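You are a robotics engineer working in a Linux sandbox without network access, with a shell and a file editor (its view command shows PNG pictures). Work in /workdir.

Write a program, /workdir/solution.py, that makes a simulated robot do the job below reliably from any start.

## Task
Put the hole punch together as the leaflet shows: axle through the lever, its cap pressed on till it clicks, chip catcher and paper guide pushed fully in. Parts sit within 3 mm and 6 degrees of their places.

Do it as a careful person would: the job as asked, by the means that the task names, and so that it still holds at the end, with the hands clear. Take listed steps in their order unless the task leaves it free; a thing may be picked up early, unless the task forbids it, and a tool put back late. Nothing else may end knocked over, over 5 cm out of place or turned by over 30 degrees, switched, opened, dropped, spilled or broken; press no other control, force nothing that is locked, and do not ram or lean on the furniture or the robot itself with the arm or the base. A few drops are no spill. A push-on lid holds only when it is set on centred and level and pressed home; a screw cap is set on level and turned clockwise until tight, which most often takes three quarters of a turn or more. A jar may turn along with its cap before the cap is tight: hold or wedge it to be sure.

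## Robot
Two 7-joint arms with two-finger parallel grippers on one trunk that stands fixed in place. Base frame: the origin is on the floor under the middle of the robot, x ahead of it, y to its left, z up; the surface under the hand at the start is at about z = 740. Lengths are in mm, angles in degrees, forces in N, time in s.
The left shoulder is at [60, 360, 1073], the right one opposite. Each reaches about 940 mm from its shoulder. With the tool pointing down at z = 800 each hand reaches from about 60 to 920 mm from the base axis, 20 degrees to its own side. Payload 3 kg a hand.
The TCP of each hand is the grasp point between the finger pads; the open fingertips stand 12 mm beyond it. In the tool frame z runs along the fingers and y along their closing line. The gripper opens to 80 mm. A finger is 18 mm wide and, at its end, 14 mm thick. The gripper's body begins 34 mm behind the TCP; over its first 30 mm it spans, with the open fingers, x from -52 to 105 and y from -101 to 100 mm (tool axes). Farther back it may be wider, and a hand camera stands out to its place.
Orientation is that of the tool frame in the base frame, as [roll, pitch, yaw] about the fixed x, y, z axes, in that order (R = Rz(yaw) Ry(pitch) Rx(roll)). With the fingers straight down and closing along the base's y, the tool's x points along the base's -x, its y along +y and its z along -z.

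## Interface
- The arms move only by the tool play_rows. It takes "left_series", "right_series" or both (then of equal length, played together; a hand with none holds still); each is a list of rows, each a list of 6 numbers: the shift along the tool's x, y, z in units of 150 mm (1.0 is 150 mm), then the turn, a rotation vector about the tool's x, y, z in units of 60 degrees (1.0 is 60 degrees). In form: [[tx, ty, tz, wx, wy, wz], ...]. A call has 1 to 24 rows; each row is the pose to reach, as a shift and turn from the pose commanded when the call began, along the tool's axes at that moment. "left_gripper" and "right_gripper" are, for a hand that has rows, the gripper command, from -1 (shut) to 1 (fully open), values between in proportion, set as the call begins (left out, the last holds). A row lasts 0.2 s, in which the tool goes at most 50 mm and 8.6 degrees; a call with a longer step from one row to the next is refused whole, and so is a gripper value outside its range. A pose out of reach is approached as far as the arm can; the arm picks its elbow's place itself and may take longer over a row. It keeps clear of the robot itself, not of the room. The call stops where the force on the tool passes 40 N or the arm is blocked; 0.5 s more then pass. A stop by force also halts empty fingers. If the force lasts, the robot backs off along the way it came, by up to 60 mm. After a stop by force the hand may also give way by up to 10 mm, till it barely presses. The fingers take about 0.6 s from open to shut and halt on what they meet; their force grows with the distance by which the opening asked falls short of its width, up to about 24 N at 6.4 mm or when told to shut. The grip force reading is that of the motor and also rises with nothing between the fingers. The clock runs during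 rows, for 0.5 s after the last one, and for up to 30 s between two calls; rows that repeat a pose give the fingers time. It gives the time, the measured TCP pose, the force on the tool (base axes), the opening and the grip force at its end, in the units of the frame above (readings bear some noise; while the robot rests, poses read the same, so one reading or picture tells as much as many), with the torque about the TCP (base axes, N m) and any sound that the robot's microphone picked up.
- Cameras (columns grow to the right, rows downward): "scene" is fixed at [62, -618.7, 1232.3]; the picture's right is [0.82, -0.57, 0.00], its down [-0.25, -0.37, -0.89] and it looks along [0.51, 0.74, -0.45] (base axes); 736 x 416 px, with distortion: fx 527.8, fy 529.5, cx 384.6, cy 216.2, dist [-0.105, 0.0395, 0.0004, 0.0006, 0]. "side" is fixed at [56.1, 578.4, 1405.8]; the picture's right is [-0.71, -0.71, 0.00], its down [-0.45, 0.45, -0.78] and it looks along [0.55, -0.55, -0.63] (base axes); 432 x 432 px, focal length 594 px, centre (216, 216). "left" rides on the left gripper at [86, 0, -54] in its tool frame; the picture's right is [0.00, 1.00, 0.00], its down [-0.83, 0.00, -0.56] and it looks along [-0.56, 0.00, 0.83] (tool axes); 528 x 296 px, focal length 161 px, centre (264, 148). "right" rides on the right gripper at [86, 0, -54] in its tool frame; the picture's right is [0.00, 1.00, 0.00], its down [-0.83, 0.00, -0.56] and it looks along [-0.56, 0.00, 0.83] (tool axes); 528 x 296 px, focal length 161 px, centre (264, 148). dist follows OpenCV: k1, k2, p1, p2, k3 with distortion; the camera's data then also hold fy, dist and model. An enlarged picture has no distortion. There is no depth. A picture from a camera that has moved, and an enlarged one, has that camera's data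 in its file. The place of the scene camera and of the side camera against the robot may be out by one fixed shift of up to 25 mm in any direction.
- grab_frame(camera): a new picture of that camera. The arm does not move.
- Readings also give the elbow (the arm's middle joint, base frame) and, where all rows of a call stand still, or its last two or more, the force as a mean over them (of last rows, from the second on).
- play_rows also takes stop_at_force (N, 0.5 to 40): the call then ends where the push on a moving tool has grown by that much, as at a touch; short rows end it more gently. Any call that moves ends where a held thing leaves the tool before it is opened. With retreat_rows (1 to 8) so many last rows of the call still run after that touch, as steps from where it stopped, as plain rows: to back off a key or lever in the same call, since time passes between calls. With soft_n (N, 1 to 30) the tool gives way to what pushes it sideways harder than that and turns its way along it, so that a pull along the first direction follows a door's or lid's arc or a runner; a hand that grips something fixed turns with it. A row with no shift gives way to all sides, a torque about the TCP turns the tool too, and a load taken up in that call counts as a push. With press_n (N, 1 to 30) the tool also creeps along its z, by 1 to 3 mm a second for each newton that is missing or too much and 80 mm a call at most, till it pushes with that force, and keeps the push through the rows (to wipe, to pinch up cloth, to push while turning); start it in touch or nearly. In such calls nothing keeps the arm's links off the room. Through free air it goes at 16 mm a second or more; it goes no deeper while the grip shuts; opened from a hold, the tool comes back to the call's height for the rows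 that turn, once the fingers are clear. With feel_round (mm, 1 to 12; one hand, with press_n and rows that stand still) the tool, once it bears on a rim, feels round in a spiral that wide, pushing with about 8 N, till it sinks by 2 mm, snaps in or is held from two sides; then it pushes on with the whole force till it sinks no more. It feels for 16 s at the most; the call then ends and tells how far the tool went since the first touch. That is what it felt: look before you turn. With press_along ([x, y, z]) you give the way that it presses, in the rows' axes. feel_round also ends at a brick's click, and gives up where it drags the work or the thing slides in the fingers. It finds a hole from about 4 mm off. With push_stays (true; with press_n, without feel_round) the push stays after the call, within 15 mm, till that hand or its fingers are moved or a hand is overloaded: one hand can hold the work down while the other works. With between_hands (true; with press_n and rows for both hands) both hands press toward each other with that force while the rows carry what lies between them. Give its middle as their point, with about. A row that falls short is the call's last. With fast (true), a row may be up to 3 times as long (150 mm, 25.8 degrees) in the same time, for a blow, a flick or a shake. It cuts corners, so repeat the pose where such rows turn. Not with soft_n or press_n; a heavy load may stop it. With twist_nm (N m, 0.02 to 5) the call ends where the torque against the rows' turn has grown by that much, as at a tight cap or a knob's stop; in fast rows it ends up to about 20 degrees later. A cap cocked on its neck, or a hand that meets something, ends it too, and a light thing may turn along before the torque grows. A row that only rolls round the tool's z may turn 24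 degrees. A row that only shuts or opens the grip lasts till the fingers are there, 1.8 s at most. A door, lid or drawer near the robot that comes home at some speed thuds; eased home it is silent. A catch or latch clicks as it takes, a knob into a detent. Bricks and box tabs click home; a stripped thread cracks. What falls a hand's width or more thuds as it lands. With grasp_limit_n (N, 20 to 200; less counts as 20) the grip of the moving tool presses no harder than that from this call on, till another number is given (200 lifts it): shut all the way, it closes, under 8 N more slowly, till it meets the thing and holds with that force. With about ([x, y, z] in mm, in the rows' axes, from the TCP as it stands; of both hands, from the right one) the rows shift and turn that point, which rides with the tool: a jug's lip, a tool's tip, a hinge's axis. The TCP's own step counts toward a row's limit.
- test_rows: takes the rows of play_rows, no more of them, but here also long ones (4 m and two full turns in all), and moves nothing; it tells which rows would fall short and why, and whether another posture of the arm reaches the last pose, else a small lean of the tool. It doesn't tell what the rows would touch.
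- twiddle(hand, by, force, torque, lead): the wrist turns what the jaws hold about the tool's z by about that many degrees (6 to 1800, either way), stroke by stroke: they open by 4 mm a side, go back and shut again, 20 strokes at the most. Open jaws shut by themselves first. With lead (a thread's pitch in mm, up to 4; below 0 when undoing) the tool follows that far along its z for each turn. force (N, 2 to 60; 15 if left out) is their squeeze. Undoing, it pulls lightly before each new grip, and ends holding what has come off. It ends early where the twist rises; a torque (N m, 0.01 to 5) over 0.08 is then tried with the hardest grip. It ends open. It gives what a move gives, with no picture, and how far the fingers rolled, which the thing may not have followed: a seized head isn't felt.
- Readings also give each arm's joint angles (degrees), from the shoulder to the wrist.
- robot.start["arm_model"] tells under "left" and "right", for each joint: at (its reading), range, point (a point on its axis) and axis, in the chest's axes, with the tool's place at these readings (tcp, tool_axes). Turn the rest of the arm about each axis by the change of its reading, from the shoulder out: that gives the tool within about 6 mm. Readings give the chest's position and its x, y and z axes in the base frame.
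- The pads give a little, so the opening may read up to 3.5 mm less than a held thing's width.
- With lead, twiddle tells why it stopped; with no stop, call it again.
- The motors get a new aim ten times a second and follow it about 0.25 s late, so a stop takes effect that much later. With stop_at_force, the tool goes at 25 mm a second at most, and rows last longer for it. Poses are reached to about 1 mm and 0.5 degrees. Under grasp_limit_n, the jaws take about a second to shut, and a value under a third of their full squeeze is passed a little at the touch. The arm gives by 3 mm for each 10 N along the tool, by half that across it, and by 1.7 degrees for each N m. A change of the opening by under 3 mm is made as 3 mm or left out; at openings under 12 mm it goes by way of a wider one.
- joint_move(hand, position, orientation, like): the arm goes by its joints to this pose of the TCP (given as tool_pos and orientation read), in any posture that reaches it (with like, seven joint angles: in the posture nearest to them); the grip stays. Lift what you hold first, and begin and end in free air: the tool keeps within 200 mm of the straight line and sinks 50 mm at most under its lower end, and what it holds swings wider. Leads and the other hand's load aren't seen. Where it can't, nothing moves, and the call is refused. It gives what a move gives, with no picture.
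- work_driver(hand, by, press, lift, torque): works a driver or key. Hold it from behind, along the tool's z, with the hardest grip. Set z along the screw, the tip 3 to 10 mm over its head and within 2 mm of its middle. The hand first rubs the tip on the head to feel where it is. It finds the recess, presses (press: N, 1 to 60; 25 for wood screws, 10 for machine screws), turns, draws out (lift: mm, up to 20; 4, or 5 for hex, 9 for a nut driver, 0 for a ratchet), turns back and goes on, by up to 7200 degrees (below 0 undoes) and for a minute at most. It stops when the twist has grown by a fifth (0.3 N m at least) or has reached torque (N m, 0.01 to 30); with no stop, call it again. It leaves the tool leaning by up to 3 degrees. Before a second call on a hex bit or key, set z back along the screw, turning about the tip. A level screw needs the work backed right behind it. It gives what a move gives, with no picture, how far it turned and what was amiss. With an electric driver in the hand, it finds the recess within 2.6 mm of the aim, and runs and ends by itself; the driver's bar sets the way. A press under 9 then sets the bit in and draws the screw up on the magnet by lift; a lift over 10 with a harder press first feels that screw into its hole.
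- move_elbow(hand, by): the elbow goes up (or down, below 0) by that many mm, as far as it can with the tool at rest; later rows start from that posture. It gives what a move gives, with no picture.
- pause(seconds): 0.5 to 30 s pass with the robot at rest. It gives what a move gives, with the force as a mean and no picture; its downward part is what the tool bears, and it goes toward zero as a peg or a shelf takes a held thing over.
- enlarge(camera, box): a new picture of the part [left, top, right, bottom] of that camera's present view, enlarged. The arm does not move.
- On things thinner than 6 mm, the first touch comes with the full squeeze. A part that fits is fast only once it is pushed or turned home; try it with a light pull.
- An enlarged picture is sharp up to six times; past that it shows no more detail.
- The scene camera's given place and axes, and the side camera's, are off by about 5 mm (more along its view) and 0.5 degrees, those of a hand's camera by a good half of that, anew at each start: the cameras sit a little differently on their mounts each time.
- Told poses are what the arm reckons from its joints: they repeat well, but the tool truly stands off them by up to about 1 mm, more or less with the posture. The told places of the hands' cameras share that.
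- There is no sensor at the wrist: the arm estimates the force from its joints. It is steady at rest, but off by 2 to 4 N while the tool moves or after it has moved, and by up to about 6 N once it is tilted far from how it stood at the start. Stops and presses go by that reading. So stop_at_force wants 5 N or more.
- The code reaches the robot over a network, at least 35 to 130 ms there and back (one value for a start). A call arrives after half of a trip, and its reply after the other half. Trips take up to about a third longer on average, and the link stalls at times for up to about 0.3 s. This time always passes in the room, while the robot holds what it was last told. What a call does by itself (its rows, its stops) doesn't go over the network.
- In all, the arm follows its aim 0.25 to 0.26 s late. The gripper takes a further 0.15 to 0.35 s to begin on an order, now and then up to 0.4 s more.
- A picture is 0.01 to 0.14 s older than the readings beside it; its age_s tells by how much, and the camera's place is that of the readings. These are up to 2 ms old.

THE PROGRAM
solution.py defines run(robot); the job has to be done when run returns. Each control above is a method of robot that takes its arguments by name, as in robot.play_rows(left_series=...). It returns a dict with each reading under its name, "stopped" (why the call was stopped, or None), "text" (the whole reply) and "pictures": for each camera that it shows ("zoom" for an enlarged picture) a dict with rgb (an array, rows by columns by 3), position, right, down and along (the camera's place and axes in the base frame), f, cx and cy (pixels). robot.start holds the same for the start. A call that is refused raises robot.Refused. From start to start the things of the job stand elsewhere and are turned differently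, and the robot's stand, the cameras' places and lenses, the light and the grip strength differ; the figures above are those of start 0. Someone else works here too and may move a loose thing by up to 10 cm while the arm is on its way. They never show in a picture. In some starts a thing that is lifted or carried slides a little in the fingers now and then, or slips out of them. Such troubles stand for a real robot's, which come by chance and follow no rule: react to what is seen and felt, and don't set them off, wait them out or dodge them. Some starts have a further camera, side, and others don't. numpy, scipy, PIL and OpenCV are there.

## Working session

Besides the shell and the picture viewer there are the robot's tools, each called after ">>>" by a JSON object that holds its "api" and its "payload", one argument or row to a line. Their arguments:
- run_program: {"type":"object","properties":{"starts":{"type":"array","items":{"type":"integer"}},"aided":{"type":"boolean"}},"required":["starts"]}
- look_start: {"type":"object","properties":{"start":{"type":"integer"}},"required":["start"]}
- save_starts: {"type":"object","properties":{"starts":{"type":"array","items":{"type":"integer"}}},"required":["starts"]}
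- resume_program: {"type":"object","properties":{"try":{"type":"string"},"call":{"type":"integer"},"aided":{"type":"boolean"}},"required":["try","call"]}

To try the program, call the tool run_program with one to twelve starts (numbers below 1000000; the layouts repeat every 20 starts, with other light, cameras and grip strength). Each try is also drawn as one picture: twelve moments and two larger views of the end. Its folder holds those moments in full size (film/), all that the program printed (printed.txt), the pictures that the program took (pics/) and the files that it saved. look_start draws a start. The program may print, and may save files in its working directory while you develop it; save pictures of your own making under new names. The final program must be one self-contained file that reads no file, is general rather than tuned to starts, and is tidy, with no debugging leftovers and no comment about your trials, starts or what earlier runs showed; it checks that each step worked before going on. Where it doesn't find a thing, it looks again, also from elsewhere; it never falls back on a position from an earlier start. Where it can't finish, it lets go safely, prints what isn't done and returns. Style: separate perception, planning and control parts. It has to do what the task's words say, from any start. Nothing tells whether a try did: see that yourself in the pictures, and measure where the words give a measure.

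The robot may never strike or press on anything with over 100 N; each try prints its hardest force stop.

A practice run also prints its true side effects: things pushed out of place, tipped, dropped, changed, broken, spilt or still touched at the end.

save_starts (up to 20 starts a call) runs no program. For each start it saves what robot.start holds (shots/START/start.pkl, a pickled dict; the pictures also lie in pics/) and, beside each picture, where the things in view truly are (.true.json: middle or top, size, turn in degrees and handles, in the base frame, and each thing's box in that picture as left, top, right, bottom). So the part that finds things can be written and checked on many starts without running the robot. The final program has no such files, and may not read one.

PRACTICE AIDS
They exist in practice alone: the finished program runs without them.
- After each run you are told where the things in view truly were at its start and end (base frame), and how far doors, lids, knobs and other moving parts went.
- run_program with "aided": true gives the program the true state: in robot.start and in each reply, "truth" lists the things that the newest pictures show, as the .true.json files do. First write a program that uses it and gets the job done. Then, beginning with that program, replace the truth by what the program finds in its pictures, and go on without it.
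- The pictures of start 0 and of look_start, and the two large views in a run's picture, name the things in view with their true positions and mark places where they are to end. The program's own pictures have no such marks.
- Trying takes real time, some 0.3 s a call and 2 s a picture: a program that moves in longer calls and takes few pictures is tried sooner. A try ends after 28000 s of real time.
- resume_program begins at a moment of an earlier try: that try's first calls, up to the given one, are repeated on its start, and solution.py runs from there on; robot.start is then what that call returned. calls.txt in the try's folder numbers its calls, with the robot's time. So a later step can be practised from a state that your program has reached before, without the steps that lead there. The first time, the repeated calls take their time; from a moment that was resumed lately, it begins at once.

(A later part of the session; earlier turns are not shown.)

```bash
cd /workdir/dev; cat src/20_edges.py src/21_camera.py
```

```text
# ======================================================================================================================
# Perception: pictures and the fitting of shapes to their edges
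# ======================================================================================================================

CHANCE = 0.2
DRIFT, STEADY = np.repeat([1.0, 0.15], 3), np.repeat([0.2, 0.1], 3)


def sample(image, pixels):
    """The image's values at a two-dimensional array of pixels."""
    return cv2.remap(image, pixels.astype(np.float32), None, cv2.INTER_LINEAR, borderMode=cv2.BORDER_REPLICATE)


def tint(name, rgb):
    """Whether colours, balanced so that the table is grey, are of the named kind."""
    red, green, blue = np.moveaxis(rgb + 0.04, -1, 0)
    if name == "red":
        return (red > 1.7 * green) & (red > 1.7 * blue)
    if name == "gold":
        return (blue < 0.56 * green) & (green > 0.66 * red)
    if name == "blue":
        return (blue > 1.45 * red) & (blue > 1.15 * green)
    if name == "teal":
        return (green > 1.45 * red) & (blue < 1.15 * green)
    plain = np.abs(np.log(red / blue)) + np.abs(np.log(green ** 2 / red / blue)) < 0.42
    return plain & (green < 0.62) if name == "black" else plain


def grain(rgb):
    """How the grain of a picture grows with its brightness."""
    return np.sqrt(rgb.mean(axis=-1) + 8) / 8


def edge_field(rgb):
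    """Each pixel's edge as a complex number: its strength (0 to 1), and twice the angle of its normal."""
    slopes = np.gradient(rgb, axis=1) + 1j * np.gradient(rgb, axis=0)
    doubled = (slopes ** 2).sum(axis=2) / grain(rgb) ** 2
    size = np.abs(doubled).astype(np.float32)
    field = doubled / (cv2.dilate(size, np.ones((3, 3))) + max(20 * np.median(size), 6))
    return (cv2.GaussianBlur(np.dstack([field.real, field.imag]), (0, 0), 0.7) @ (1, 1j)).astype(np.complex64)


def hidden(points, eye, blockers, own=None):
    """Whether any of the shapes, other than the points' own, lies between each point and the eye."""
    result = np.zeros(len(points), bool)
    rays = unit(points - eye)
    for shape, place in blockers:
        middle = apply(place, shape.middle) - eye
        near = np.flatnonzero(np.linalg.norm(np.cross(rays, middle), axis=1) < shape.extent)
        if shape is not own and len(near):
            back = inverse(place)
            result[near] |= shape.hides(apply(back, points[near]), apply(back, eye))
    return result


class Layer:
    """An image in which edges are sought."""

    def __init__(self, rgb):
        self.rgb, self.fields = rgb, {}
        self.smooth = cv2.GaussianBlur(rgb, (0, 0), 0.8)
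        slope = np.linalg.norm(cv2.blur(self.smooth[:, 2:] - self.smooth[:, :-2], (1, 5)), axis=2) / 2
        self.noise = max(float(np.percentile(slope / grain(self.smooth[:, 1:-1]), 40)), 0.3)

    def edges(self, shrink):
        """The edge field of the picture made smaller by a whole factor."""
        if shrink not in self.fields:
            height, width = np.array(self.rgb.shape[:2]) // shrink
            small = cv2.resize(self.rgb[:height * shrink, :width * shrink], (width, height), interpolation=cv2.INTER_AREA)
            self.fields[shrink] = edge_field(cv2.GaussianBlur(small, (0, 0), 0.8))
        return self.fields[shrink]

    def edges_near(self, pixels, normals, reach, stride):
        """Offsets and strengths (0 to 1) of the edges that cross each normal within a reach, at a stride of pixels."""
        if ("smooth", stride) not in self.fields:
            self.fields["smooth", stride] = cv2.GaussianBlur(self.rgb, (0, 0), 0.8 * stride)
        count = int(np.ceil(reach / stride)) + 2
        steps = np.arange(-count, count + 1) * stride
        sideways = normals[:, None, ::-1] * (stride, -stride)
        lines = pixels[:, None] + normals[:, None] * steps[:, None]
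        profile = sum(sample(self.fields["smooth", stride], lines + k * sideways) for k in (-2.4, -1.2, 0, 1.2, 2.4))
        slope = np.linalg.norm(profile[:, 2:] - profile[:, :-2], axis=2) / 10
        before, here, after = slope[:, :-2], slope[:, 1:-1], slope[:, 2:]
        peak = (here >= before) & (here > after)
        offsets = steps[2:-2] + np.where(peak, 0.5 * stride * (before - after) / np.minimum(before - 2 * here + after, -1e-6), 0)
        contrast = np.maximum(here / self.noise / grain(profile[:, 2:-2] / 5) - 1.8, 0)
        return offsets, peak * contrast / (contrast + 3)


class View(Layer):
    """A picture, its camera, and the shapes that are known to stand in its way.

    `tools` holds both hands' poses at that time; pictures from one posture of an arm have the same `station`.
    """

    def __init__(self, picture, camera=None, tools=None, station=None, blockers=()):
        super().__init__(np.asarray(picture["rgb"], np.float32))
        self.camera, self.tools, self.station, self.blockers = camera, tools, station, blockers
        self.focal = picture["f"]
        self.centre = np.array([picture["cx"], picture["cy"]]) - 0.5
        self.size = np.array(self.rgb.shape[1::-1])

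    @property
    def matte(self):
        """The picture with most of its brightness taken out, so that gleams and shadows fade and colours stay."""
        if "matte" not in self.fields:
            self.fields["matte"] = Layer(self.rgb * (110 / (self.rgb.mean(axis=2, keepdims=True) + 10)) ** 0.85)
        return self.fields["matte"]

    def tinted(self, name):
        if name not in self.fields:
            self.fields[name] = cv2.blur(tint(name, self.smooth / self.grey).astype(np.float32), (3, 3))
        return self.fields[name]

    def pixels(self, local):
        return self.centre + self.focal * local[..., :2] / np.maximum(local[..., 2:], 1e-3)

    def project(self, points):
        return self.pixels(apply(inverse(self.camera), points))

    def holds(self, pixels, border=3):
        return np.all((pixels >= border) & (pixels <= self.size - 1 - border), axis=-1)

    def rays(self, pixels):
        flat = (np.asarray(pixels, float) - self.centre) / self.focal
        return unit(np.concatenate([flat, np.ones_like(flat[..., :1])], axis=-1) @ self.camera[:3, :3].T)

    def on_level(self, pixels, height):
        """Where the pixels' rays meet a horizontal plane."""
        rays, eye = self.rays(pixels), self.camera[:3, 3]
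        return eye + rays * (height - eye[2]) / np.minimum(rays[..., 2:], -1e-3)

    def grey(self):
        """The colour that the most nearly neutral part of the picture has."""
        pixels = self.smooth[::6, ::6].reshape(-1, 3) + 1
        cast = np.ptp(np.log(pixels), axis=1)
        return np.median(pixels[cast <= max(0.3, np.percentile(cast, 10))], axis=0)


class Outline:
    """The edge samples of a shape that a view shows."""

    def __init__(self, view, shape, relative):
        """`relative` is the shape's pose in the camera's frame."""
        self.view, self.layer = view, view.matte if shape.shiny else view
        self.shape, self.relative = shape, relative
        eye = inverse(relative)[:3, 3]
        points = shape.edge_points(eye)
        local = apply(relative, points)
        pixels = view.pixels(local)
        tangents = (view.pixels(local + 0.01 * shape.tangents @ relative[:3, :3].T) - pixels) / 0.01
        length = np.linalg.norm(tangents, axis=1) * local[:, 2] / view.focal
        chosen = np.flatnonzero(view.holds(pixels) & (local[:, 2] > 20) & (length > 0.25))
        chosen = chosen[~shape.hides(points[chosen], eye)]
        self.chosen = chosen[~hidden(apply(view.camera, local[chosen]), view.camera[:3, 3], view.blockers, shape)]
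        self.points, self.pixels = points[self.chosen], pixels[self.chosen]
        self.normals = unit(tangents[self.chosen, ::-1] * (1, -1))
        self.sharp = self.chosen < shape.sharp
        self.lengths = length[self.chosen] * shape.spacing
        self.scale = view.focal / (np.median(local[self.chosen, 2]) if len(self.chosen) else 200)

    def slide(self, radius, colour=None):
        """Slides the outline by up to so many mm: the most evidence for it, the share of it seen there, and the shift."""
        if len(self.chosen) < 5:
            return 0.0, 0.0, np.zeros(2)
        shrink = max(1, round(self.scale / 1.8))
        steps = np.arange(-int(radius * self.scale / shrink), int(radius * self.scale / shrink) + 1)
        shifts = np.array(list(itertools.product(steps, steps)))
        shares, length = self.edge_shares(self.pixels + shrink * shifts[:, None], shrink)
        if colour:
            filled, area = self.colour_shares(shifts * shrink, colour)
            shares = shares * np.minimum(1, filled / (0.45 if colour == "grey" else 0.75))
            length = length + (0 if colour == "grey" else 0.3 * area * filled)
        evidence = (shares - CHANCE) * length
        best = evidence.argmax()
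        return evidence[best], shares[best], shifts[best] * shrink

    def colour_shares(self, shifts, colour):
        """For each shift, the share of the shape's area that has the colour; and that area."""
        cell = max(2.0, self.shape.extent / 15)
        local = apply(self.relative, self.shape.skin(cell))
        pixels = self.view.pixels(local)
        blocked = hidden(apply(self.view.camera, local), self.view.camera[:3, 3], self.view.blockers, self.shape)
        pixels = pixels[self.view.holds(pixels) & ~blocked]
        pixels = pixels[np.unique(np.round(pixels / self.scale / cell) @ (1, 1j), return_index=True)[1]]
        if not len(pixels):
            return np.zeros(len(shifts)), 0.0
        pixels = pixels.mean(axis=0) + 0.92 * (pixels - pixels.mean(axis=0))
        return sample(self.view.tinted(colour), pixels + shifts[:, None]).mean(axis=1), len(pixels) * cell ** 2

    def edge_shares(self, pixels, shrink):
        """For each placing of the samples, the share of the outline that edges bear out; and the outline's length.

        Edges along and across the outline's main direction must both be there, so that a mere line counts little.
        """
        field = self.layer.edges(shrink)
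        spots = np.clip((pixels + 0.5) / shrink, 0, np.array(field.shape[::-1]) - 1).astype(int)
        apart = (self.pixels[:, None] - self.pixels) / self.scale
        twins = np.exp(-np.einsum("ijk,ik->ij", apart, self.normals) ** 2 - (apart ** 2).sum(axis=2) / 16)
        crowd = twins * (self.normals @ self.normals.T) ** 2 @ self.lengths / (4 * np.sqrt(np.pi))
        weights = self.lengths / np.maximum(crowd, 1)
        doubled = (self.normals @ (1, -1j)) ** 2
        lengthwise = (1 + np.cos(np.angle(doubled) - np.angle(weights @ doubled))) / 2
        support = (field[spots[..., 1], spots[..., 0]] * doubled).real
        shares = [np.maximum(support @ (weights * part), 0) / (weights @ part + 1) for part in (lengthwise, 1 - lengthwise)]
        length = weights @ np.where(self.sharp, 1, 0.4)
        return np.sqrt(shares[0] * shares[1]) * weights.sum() / length, length


class Sighting(Outline):
    """An outline with each sample matched to an edge of the picture."""

    def __init__(self, view, shape, relative, distance):
        """Edges are sought within the distance, in mm."""
        super().__init__(view, shape, relative)
        stride = max(1, round(2 * self.scale / shape.detail) / 2)
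        self.reach = reach = max(distance * self.scale, 2.5 * stride)
        self.offsets = self.strengths = np.zeros(0)
        if len(self.chosen):
            offsets, strengths = self.layer.edges_near(self.pixels, self.normals, reach, stride)
            best = np.argmax(strengths * np.exp(-0.5 * (offsets / (0.6 * reach)) ** 2), axis=1)[:, None]
            self.offsets = np.take_along_axis(offsets, best, 1)[:, 0]
            self.strengths = np.take_along_axis(strengths, best, 1)[:, 0] * self.sharp

    def misses(self, shape, relative):
        """How far, in pixels, the samples are from their edges with the shape at this pose."""
        points = shape.edge_points(inverse(relative)[:3, 3], self.chosen)
        moved = self.view.pixels(apply(relative, points)) - self.pixels
        return np.sum(moved * self.normals, axis=1) - self.offsets


def fit_edges(arrange, spreads, distances, start=None):
    """Finds the numbers that lay shapes onto the edges of pictures.

    `arrange(numbers)` lists (view, shape, pose in the camera's frame); `spreads` tell how far from zero each number
    is expected to be; `distances` are how far edges are sought in each round.
    """
    spreads = np.asarray(spreads, float)
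    numbers = np.zeros(len(spreads)) if start is None else np.array(start, float)
    for distance in distances:
        items = arrange(numbers)
        sightings = [Sighting(*item, distance) for item in items]
        misses = np.concatenate([-s.offsets for s in sightings])
        strengths = np.concatenate([s.strengths for s in sightings])
        reach = np.concatenate([np.full(len(s.offsets), s.reach) for s in sightings])
        columns = []
        for probe in np.eye(len(numbers)) * 0.01:
            moved = [s.misses(new[1], new[2]) if new[1] is not old[1] or np.any(new[2] != old[2]) else -s.offsets
                     for s, old, new in zip(sightings, items, arrange(numbers + probe))]
            columns.append((np.concatenate(moved) - misses) / 0.01)
        slopes = np.array(columns).T
        step = np.zeros(len(numbers))
        for scale in (0.8, 0.45, 0.3):
            weights = strengths / (1 + ((misses + slopes @ step) / (scale * reach)) ** 2) ** 2 / (0.7 + 0.35 * reach) ** 2
            normal = slopes.T @ (slopes * weights[:, None]) + np.diag(spreads ** -2.0)
            step = -np.linalg.solve(normal, slopes.T @ (weights * misses) + numbers / spreads ** 2)
        numbers = numbers + step
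    return numbers


class Body:
    """A shape whose pose is sought; with a hand, the pose is relative to that hand's tool.

    The spreads tell how far it may be off along and about the axes of the base, at the shape's middle, or of the tool.
    """

    def __init__(self, shape, place, spreads, hand=None):
        self.shape, self.pose, self.spreads, self.hand = shape, place, spreads, hand

    def moved(self, six):
        pivot = np.zeros(3) if self.hand else apply(self.pose, self.shape.middle)
        return shifted(nudge(six) @ shifted(self.pose, -pivot), pivot)

    def carrier(self, view):
        """The frame in which the pose is given, as seen from the view's camera."""
        return inverse(view.camera) @ (view.tools[self.hand] if self.hand else np.eye(4))

    def outline(self, view):
        return Outline(view, self.shape, self.carrier(view) @ self.pose)

    def search(self, views, limits, steps, blur):
        """Moves to the best of a grid of poses and returns the evidence for it; edges count within about `blur` mm."""
        axes = [np.arange(-int(limit / step), int(limit / step) + 1) * step for limit, step in zip(limits, steps)]
        sixes = np.array(list(itertools.product(*axes)))
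        poses = np.array([self.moved(six) for six in sixes])
        evidence = np.zeros(len(poses))
        for view in views:
            outline = self.outline(view)
            if len(outline.chosen) >= 5:
                relative = self.carrier(view) @ poses
                pixels = view.pixels(outline.points @ relative[:, :3, :3].transpose(0, 2, 1) + relative[:, None, :3, 3])
                shares, length = outline.edge_shares(pixels, max(1, round(outline.scale * blur / 1.5)))
                evidence += shares * length
        self.pose = poses[np.argmax(evidence * (1 - 0.05 * np.sum((sixes / np.maximum(limits, 1)) ** 2, axis=1)))]
        return evidence.max()

    def share(self, views):
        """The share of the visible outline that the pictures bear out."""
        outlines = [self.outline(view) for view in views]
        weights = [outline.lengths.sum() for outline in outlines]
        return np.dot([outline.slide(0.6)[1] for outline in outlines], weights) / max(sum(weights), 30)


def refine(views, bodies, distances, trusted=None):
    """Fits bodies to pictures together, and returns the views with their cameras corrected.

    A camera's place is off a little with each posture of its arm; the trusted station is the reference.
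    """
    stations = list(dict.fromkeys(view.station for view in views))
    carriers = [[body.carrier(view) for body in bodies] for view in views]

    def arrange(numbers):
        sixes = numbers.reshape(-1, 6)
        places = [body.moved(six) for body, six in zip(bodies, sixes)]
        drifts = dict(zip(stations, map(nudge, sixes[len(bodies):])))
        return [(view, body.shape, drifts[view.station] @ carrier @ place)
                for view, row in zip(views, carriers) for body, carrier, place in zip(bodies, row, places)]

    spreads = [body.spreads for body in bodies] + [STEADY if station == trusted else DRIFT for station in stations]
    sixes = fit_edges(arrange, np.concatenate(spreads), distances).reshape(-1, 6)
    for body, six in zip(bodies, sixes):
        body.pose = body.moved(six)
    views = [copy.copy(view) for view in views]
    for view in views:
        view.camera = view.camera @ inverse(nudge(sixes[len(bodies) + stations.index(view.station)]))
    return views


# ======================================================================================================================
# Perception: the hand cameras
# ======================================================================================================================

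MOUNT = pose((86, 0, -54), np.column_stack([Y, (-0.8273, 0, -0.5618), (-0.5618, 0, 0.8273)]))
WIDE_FOCAL, WIDE_SIZE = 161.0, np.array([528, 296])


def pad_outline():
    """The clean edges of the dark pad on a finger, with y counted from its gripping face."""
    shape = Shape(0.8, detail=10.0)
    shape.line((8.66, 2, 8.46), (8.66, 7.5, 8.46))
    shape.line((8.66, 9.3, -6.1), (8.66, 9.3, 7.5))
    shape.line((8.66, 3, -6.6), (8.66, 7.5, -6.6))
    shape.line((6.66, 8.08, -6.6), (-7.66, 8.08, -6.6))
    shape.line((-8.66, 1.5, -6.6), (-8.66, 7, -6.6))
    return shape.finish()


def fit_mount(shots):
    """The camera's true pose on the tool, from (view, opening) pairs that show the finger pads."""
    pad = pad_outline()

    def arrange(six):
        back = inverse(MOUNT @ nudge(six))
        return [(view, pad, back @ pose((0, side * opening / 2, 0), np.diag([1.0, side, 1.0])))
                for view, opening in shots for side in (1, -1)]

    sideways = np.arange(-9, 9.1, 0.5)
    shifts = np.array(list(itertools.product(sideways, sideways, np.arange(-12, 12.1, 2))))
    middle, contrast = pad.points.mean(axis=0), 0
    for view, _, relative in arrange(np.zeros(6)):
        brightness = cv2.GaussianBlur(view.smooth.mean(axis=2), (0, 0), 2)
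        for scale, sign in ((1.15, 1), (0.85, -1)):
            ring = apply(relative, middle + scale * (pad.points[::2] - middle))
            contrast += sign * sample(brightness, view.pixels(ring - shifts[:, None])).mean(axis=1)
    start = np.r_[shifts[contrast.argmax()], 0, 0, 0]
    six = fit_edges(arrange, (2.5, 2.5, 4, 0.17, 0.17, 0.17), (1.9, 1.3, 0.8, 0.55, 0.5), start)
    return MOUNT @ nudge(six)


def stitch(pictures):
    """One large picture from enlargements of the same view, with their exposures matched."""
    corners = -np.array([(p["cx"], p["cy"]) for p in pictures])
    first = corners.min(axis=0)
    corners = np.round(corners - first).astype(int)
    height, width = np.shape(pictures[0]["rgb"])[:2]
    ramp = np.outer(*(np.minimum(np.minimum(np.arange(n), np.arange(n)[::-1]) + 1, 40) for n in (height, width)))
    total = np.zeros((*(corners.max(axis=0)[::-1] + (height, width)), 4), np.float32)
    for picture, (u, v) in zip(pictures, corners):
        patch, rgb = total[v:v + height, u:u + width], np.asarray(picture["rgb"], np.float32)
        shared = patch[..., 3] > 0
        if shared.any():
            rgb = rgb * np.median((patch[shared, :3] / patch[shared, 3:] + 1) / (rgb[shared] + 1), axis=0)
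        patch += np.dstack([rgb, np.ones((height, width))]) * ramp[..., None]
    return dict(pictures[0], rgb=total[..., :3] / np.maximum(total[..., 3:], 1e-6), cx=-first[0], cy=-first[1])
```

```bash
cd /workdir/dev; cat src/22_scene.py src/24_search.py
```

```text
# ======================================================================================================================
# Perception: what is known of the scene
# ======================================================================================================================

KIT = {"lever": 1, "catcher": 1, "guide": 1, "axle": 1, "pin": 2, "cap": 1, "spring": 2}
ROUND = ("spring", "pin", "axle", "cap")
BALANCE = {"lever": 30, "catcher": 85, "guide": 85, "axle": 93, "pin": 35, "cap": 9, "spring": 9.75}
UPRIGHT = turn(Y, -90)
TABLE_HEIGHT = 740.0


class Thing:
    """A part of the kit; once it is fitted, `seat` is its pose on the frame."""

    def __init__(self, kind, place):
        self.kind, self.pose, self.shape = kind, place, SHAPES[kind]
        self.evidence = self.share = 0.0
        self.seat = None

    @property
    def middle(self):
        return apply(self.pose, self.shape.middle)

    def overlaps(self, other):
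        return any(np.mean(a.shape.distance(apply(inverse(a.pose) @ b.pose, b.shape.skin())) < 2.5) > 0.3
                   for a, b in ((self, other), (other, self)))


def levelled(kind, place):
    """A round part's pose, spun about its axis so that its y is horizontal."""
    if kind not in ROUND:
        return place
    side, top = across(place[:3, 0])
    return pose(place[:3, 3], np.column_stack([place[:3, 0], side, top]))


def flattened(place, height):
    """The pose of something that stands flat at a height."""
    return pose((*place[:2, 3], height)) @ turn(Z, np.degrees(np.arctan2(place[1, 0], place[0, 0])))


class Scene:
    """The board, the frame, the parts and the things that stand about them."""

    def __init__(self):
        self.board = self.frame = self.leaflet = None
        self.clutter = np.zeros((0, 3))
        self.things = []

    @property
    def table(self):
        return self.board[2, 3] - BOARD_THICKNESS

    def move_frame(self, place):
        self.frame = flattened(place, self.board[2, 3])
        for thing in self.things:
            if thing.seat is not None:
                thing.pose = self.frame @ thing.seat

    def loose(self, kind):
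        return [thing for thing in self.things if thing.kind == kind and thing.seat is None]

    def fitted(self, kind):
        return [thing for thing in self.things if thing.kind == kind and thing.seat is not None]

    def solids(self, without=()):
        """Shapes and poses of the frame and the parts."""
        return [(SHAPES["frame"], self.frame)] + [(t.shape, t.pose) for t in self.things if t not in without]

    def surroundings(self):
        return [(SHAPES["board"], self.board)] + [(SHAPES["leaflet"], self.leaflet)] * (self.leaflet is not None)

    def ground(self, points, inset=0.0):
        """The height of the table, board or frame under each point."""
        heights = [SHAPES[kind].heights(apply(inverse(place), points), inset) + place[2, 3]
                   for kind, place in (("board", self.board), ("frame", self.frame))]
        return np.maximum(np.max(heights, axis=0), self.table)

    def settle(self, kind, place, tipping=24):
        """The pose in which a part comes to rest if it is let down from this one and may tip by so much."""
        balance = pose(BALANCE[kind] * X)
        poses = [place @ balance @ turn(Y, pitch) @ inverse(balance) for pitch in np.arange(-tipping, tipping + 1, 2.0)]
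        points = np.array([apply(p, SHAPES[kind].skin(7.0)) for p in poses])
        hover = (points[..., 2] - self.ground(points.reshape(-1, 3), 1.5).reshape(len(poses), -1)).min(axis=1)
        return shifted(poses[hover.argmax()], -hover.max() * Z)


# ======================================================================================================================
# Perception: finding things
# ======================================================================================================================

TINTS = {"lever": "red", "pin": "gold", "cap": "black", "spring": "grey", "axle": "grey", "catcher": "grey", "guide": "grey"}
RADII = {"spring": 6, "cap": 5, "pin": 14}
RESTS = {"axle": pose((104.5, -102, 18.3)) @ turn(Z, -90), "cap": pose((-21, -263, 13.9)) @ turn(Z, 90)}


class TopView:
    """A view laid out flat on a horizontal plane, with x along its columns and y along its rows."""

    def __init__(self, view, low, high, level, cell=1.0):
        self.view, self.level, self.cell = view, level, cell
        x, y = np.meshgrid(np.arange(low[0], high[0], cell), np.arange(low[1], high[1], cell))
        self.points = np.dstack([x, y, np.full(x.shape, level)])
        self.pixels = view.project(self.points)
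        self.valid = view.holds(self.pixels, 6)
        self.wanted = np.ones(x.shape, bool)
        self.rgb = sample(view.smooth, self.pixels)

    def mask(self, name):
        return (tint(name, self.rgb / self.view.grey) & self.valid).astype(np.float32)

    def cover(self, solids, border=2):
        """Takes the cells that these solids hide out of the search."""
        hidden = np.zeros(self.valid.shape, np.uint8)
        for shape, place in solids:
            for rings in shape.rings:
                corners, eye = apply(place, np.vstack(rings)), self.view.camera[:3, 3]
                flat = eye + (corners - eye) * (eye[2] - self.level) / np.maximum(eye[2] - corners[:, 2:], 10)
                cells = (flat - self.points[0, 0])[:, :2] / self.cell
                cv2.fillConvexPoly(hidden, cv2.convexHull(cells.astype(np.int32)), 1)
        self.valid = self.valid & ~cv2.dilate(hidden, np.ones((2 * border + 1,) * 2)).astype(bool)

    def peaks(self, scores, count, apart):
        """The cells with the highest scores, each well away from the better ones."""
        scores = np.where(self.valid & self.wanted, scores, 0).astype(np.float32)
        for _ in range(count):
            cell = np.unravel_index(scores.argmax(), scores.shape)
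            if scores[cell] <= 0:
                return
            yield cell
            cv2.circle(scores, cell[::-1], apart, 0, -1)

    def match(self, shape, colour, count):
        """The places of its middle, and the headings, at which a level shape's outline and colour fit best."""
        eye = shape.middle + 5000 * Z
        points = shape.edge_points(eye)
        seen = (np.abs(shape.tangents[:, 2]) < 0.5) & ~shape.hides(points, eye)
        spots = (points[seen] - shape.middle) @ (1, 1j, 0) / 2
        doubled = -(shape.tangents[seen, :2] @ (1, 1j)) ** 2
        field = edge_field(sample((self.view.matte if shape.shiny else self.view).smooth, self.pixels)) * self.valid * cv2.dilate(self.mask(colour), np.ones((5, 5)))
        field = cv2.GaussianBlur(np.dstack([field.real, field.imag]), (0, 0), 1.3)[::2, ::2]
        half, headings, scores = int(shape.extent / 2) + 2, np.arange(0, 360, 4), []
        for spin in np.exp(1j * np.radians(headings)):
            kernel = np.zeros((2 * half + 1,) * 2, np.complex64)
            cells = np.round(spots * spin)
            kernel[cells.imag.astype(int) + half, cells.real.astype(int) + half] = doubled * spin ** 2
            scores.append(cv2.filter2D(field[..., 0], -1, kernel.real, borderType=cv2.BORDER_CONSTANT)
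                          + cv2.filter2D(field[..., 1], -1, kernel.imag, borderType=cv2.BORDER_CONSTANT))
        best = np.kron(np.max(scores, axis=0), np.ones((2, 2)))[:self.valid.shape[0], :self.valid.shape[1]]
        return [(self.points[i, j], headings[np.argmax([s[i // 2, j // 2] for s in scores])])
                for i, j in self.peaks(best, count, 40)]

    def blobs(self, weights, size, count, least):
        """The middles of the strongest blobs."""
        density = cv2.GaussianBlur((weights * self.valid).astype(np.float32), (0, 0), size / 4)
        return [self.points[cell] for cell in self.peaks(density - least, count, int(size))]


def postures_of(kind):
    """The rotations in which a small round part may rest."""
    lying = [turn(Z, heading) for heading in range(0, 180 if kind == "spring" else 360, 10 if kind == "pin" else 15)]
    return lying + [UPRIGHT] + [inverse(UPRIGHT)] * (kind != "spring")


def guesses(kind, top):
    """Rough places of a kind of part: where its middle is seen, and the rotations worth trying there."""
    mask = top.mask(TINTS[kind])
    if kind == "pin":
        spots = top.blobs(mask, 40, 2, 0.12)
    elif kind == "cap":
        spots = top.blobs(mask - 1.5 * cv2.blur(mask, (45, 45)), 22, 2, 0.2)
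    elif kind == "spring":
        shade = top.rgb.mean(axis=2) / top.view.grey.mean()
        spots = top.blobs(np.minimum(np.abs(cv2.GaussianBlur(shade, (0, 0), 2.0) - shade), 0.25) * mask, 20, 4, 0.025)
    else:
        return [(spot, [turn(Z, heading + more) for more in (-1.5, 0, 1.5, 178.5, 180, 181.5)])
                for spot, heading in top.match(SHAPES[kind], TINTS[kind], 2)]
    return [(spot, postures_of(kind)) for spot in spots]


def rest_along(scene, kind, eye, spot, rotation, tipping):
    """The resting pose of a part whose middle lies on the ray from the eye through the spot."""
    shape, middle = SHAPES[kind], spot
    for _ in range(2):
        place = pose(middle) @ rotation @ pose(-shape.middle)
        if kind == "pin" and rotation[2, 0] > 0.9:
            place = shifted(place, (scene.board[2, 3] - place[2, 3]) * Z)
        else:
            place = scene.settle(kind, place, tipping)
        settled = apply(place, shape.middle)
        middle = eye + (spot - eye) * (settled[2] - eye[2]) / (spot[2] - eye[2])
    return shifted(place, middle - settled)


def slide_onto(view, kind, place, radius):
    """Moves a pose across the view to where the picture bears it out best; also returns the evidence."""
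    outline = Outline(view, SHAPES[kind], inverse(view.camera) @ place)
    evidence, _, shift = outline.slide(radius, TINTS.get(kind))
    return shifted(place, view.camera[:3, :2] @ shift / outline.scale), evidence


def appraise(views, kind, place):
    """A part at this pose, with the evidence for it in all views and the share of its outline in the best."""
    slides = [Outline(view, SHAPES[kind], inverse(view.camera) @ place).slide(1.0, TINTS.get(kind)) for view in views]
    thing = Thing(kind, levelled(kind, place))
    thing.evidence, thing.share = sum(slide[0] for slide in slides), max(slides, key=lambda slide: slide[0])[1]
    return thing


def identify(scene, kind, views, spot, rotations, radius):
    """The best fit of a resting part round a spot of the first view."""
    view, shape, eye = views[0], SHAPES[kind], views[0].camera[:3, 3]
    tries = []
    for rotation in rotations:
        place, evidence = slide_onto(view, kind, rest_along(scene, kind, eye, spot, rotation, 24), radius)
        tries.append((place, rotation, evidence + sum(slide_onto(other, kind, place, 3)[1] for other in views[1:])))
    found = []
    for (place, rotation, _), tipping in itertools.product(sorted(tries, key=lambda item: -item[2])[:3], (24, 0)):
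        place = rest_along(scene, kind, eye, apply(place, shape.middle), rotation, tipping)
        body = Body(shape, slide_onto(view, kind, place, 4)[0], (3, 3, 0.7, 2, 2, 6))
        found.append(appraise(refine(views, [body], (3, 2, 1.5, 1, 0.7), view.station), kind, body.pose))
    return max(found, key=lambda thing: thing.evidence)


def find_parts(scene, views):
    """Replaces the scene's loose parts by those that the views show best."""
    scene.things = [thing for thing in scene.things if thing.seat is not None]
    for view in views:
        view.blockers = list(view.blockers) + scene.solids()
    tops = []
    for view in views:
        eye, middle = view.camera[:3, 3], scene.board[:3, 3]
        top = TopView(view, (middle[0] - 390, eye[1] - 330), (middle[0] + 200, eye[1] + 330), middle[2] + 6)
        top.cover(scene.solids() + scene.surroundings()[1:])
        top.wanted = (top.points[..., 1] - middle[1]) * np.sign(eye[1] - middle[1]) > -25
        tops.append(top)
    for kind in KIT:
        add_parts(scene, kind, tops)
        for top in tops:
            top.cover([(thing.shape, thing.pose) for thing in scene.loose(kind)])


def add_parts(scene, kind, tops):
    """Looks for a kind of part in top views, and keeps as many of the best finds as the kit has."""
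    wanted, found = KIT[kind] - len(scene.fitted(kind)), scene.loose(kind)
    for top in tops * (wanted > 0):
        found += [identify(scene, kind, [top.view], spot, rotations, RADII.get(kind, 18)) for spot, rotations in guesses(kind, top)]
        if kind in RESTS:
            place, _ = slide_onto(top.view, kind, scene.board @ RESTS[kind], 4)
            found.append(appraise([top.view], kind, place))
    scene.things = [thing for thing in scene.things if thing not in found]
    for thing in sorted(found, key=lambda thing: -thing.evidence):
        others = scene.loose(kind)
        if thing.evidence > 0 and len(others) < wanted and not any(thing.overlaps(other) for other in others):
            scene.things.append(thing)


def blue_spot(views, height):
    """Roughly where the frame is, going by its colour."""
    spots = []
    for view in views:
        eye = view.camera[:3, 3]
        top = TopView(view, eye[:2] - (350, 600), eye[:2] + 600, height + 35, 5.0)
        spots += [(cv2.GaussianBlur(top.mask("blue"), (0, 0), 10), top)]
    density, top = max(spots, key=lambda item: item[0].max())
    cell = np.unravel_index(density.argmax(), density.shape)
    return top.points[cell] - 35 * Z if density[cell] > 0.2 else None


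def find_frame(views, spot):
    """The frame's pose, from a rough place and with any heading."""
    bodies = [Body(SHAPES["frame"], pose(spot) @ turn(Z, yaw), (5, 5, 0.5, 0.1, 0.1, 3)) for yaw in range(-180, 180, 12)]
    body = max(bodies, key=lambda body: body.search(views, (45, 45, 0, 0, 0, 4), (5, 5, 1, 1, 1, 4), 4))
    body.search(views, (6, 6, 0, 0, 0, 4), (1.5, 1.5, 1, 1, 1, 1), 1.5)
    return body.pose if body.share(refine(views, [body], (3, 2, 1.5, 1))) > 0.3 else None


def find_board(views, frame):
    """The pose of the board on which the frame stands."""
    body = Body(SHAPES["board"], flattened(frame, frame[2, 3]), (3, 3, 0.05, 0.02, 0.02, 1))
    body.search(views, (70, 70, 0, 0, 0, 6), (5, 5, 1, 1, 1, 1.5), 4)
    refine(views, [body], (6, 4, 2, 1.5))
    return flattened(body.pose, frame[2, 3])


def ring_contrast(view, inner, outer, places):
    """For each pose, how much brighter the picture is at the inner points than at the outer ones."""
    brightness, total = cv2.GaussianBlur(np.log(view.smooth.mean(axis=2) + 10), (0, 0), 0.8), 0
    pixels = [view.project(np.einsum("nij,mj->nmi", places[:, :3, :3], ring) + places[:, None, :3, 3]) for ring in (inner, outer)]
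    step = sample(brightness, pixels[0]) - sample(brightness, pixels[1])
    return (np.clip(step, -0.3, 0.3) * view.holds(pixels[0]) * view.holds(pixels[1])).sum(axis=1)


def find_leaflet(scene, views):
    """The pose of the bright card behind the board, if there is one."""
    shape = SHAPES["leaflet"]
    inward = np.cross(shape.tangents, shape.planes[0, 4, :3])
    inward *= np.sign(np.sum(inward * (shape.points.mean(axis=0) - shape.points), axis=1))[:, None]
    place = scene.board @ pose((220, 0, -BOARD_THICKNESS))
    for width, steps in ((10, (8, 12, 3)), (3, (1.5, 2, 0.5))):
        grid = itertools.product(np.arange(-11, 12) * steps[0], np.arange(-12, 13) * steps[1], np.arange(-5, 6) * steps[2])
        places = np.array([place @ pose((x, y, 0)) @ turn(Z, yaw) for x, y, yaw in grid])
        contrast = sum(ring_contrast(view, shape.points + width * inward, shape.points - width * inward, places) for view in views)
        place = places[contrast.argmax()]
    return place if contrast.max() > 5 else None


def find_clutter(scene, views):
    """Points on the heap of cloth beside the board, taken to rise steeply from its rim."""
    points = [np.zeros((0, 3))]
    for view in views:
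        eye = view.camera[:3, 3]
        top = TopView(view, eye[:2] - (350, 500), eye[:2] + 500, scene.table, 5.0)
        heap = cv2.morphologyEx(top.mask("teal").astype(np.uint8), cv2.MORPH_CLOSE, np.ones((3, 3)))
        inside = cv2.distanceTransform(cv2.morphologyEx(heap, cv2.MORPH_OPEN, np.ones((5, 5))), cv2.DIST_L2, 3) * top.cell
        chosen = (inside > 0) & (np.sign(top.points[..., 1] - scene.board[1, 3]) == np.sign(eye[1] - scene.board[1, 3]))
        points.append(top.points[chosen] + np.outer(np.minimum(1.5 * inside[chosen], 150), Z))
    return np.vstack(points)
```

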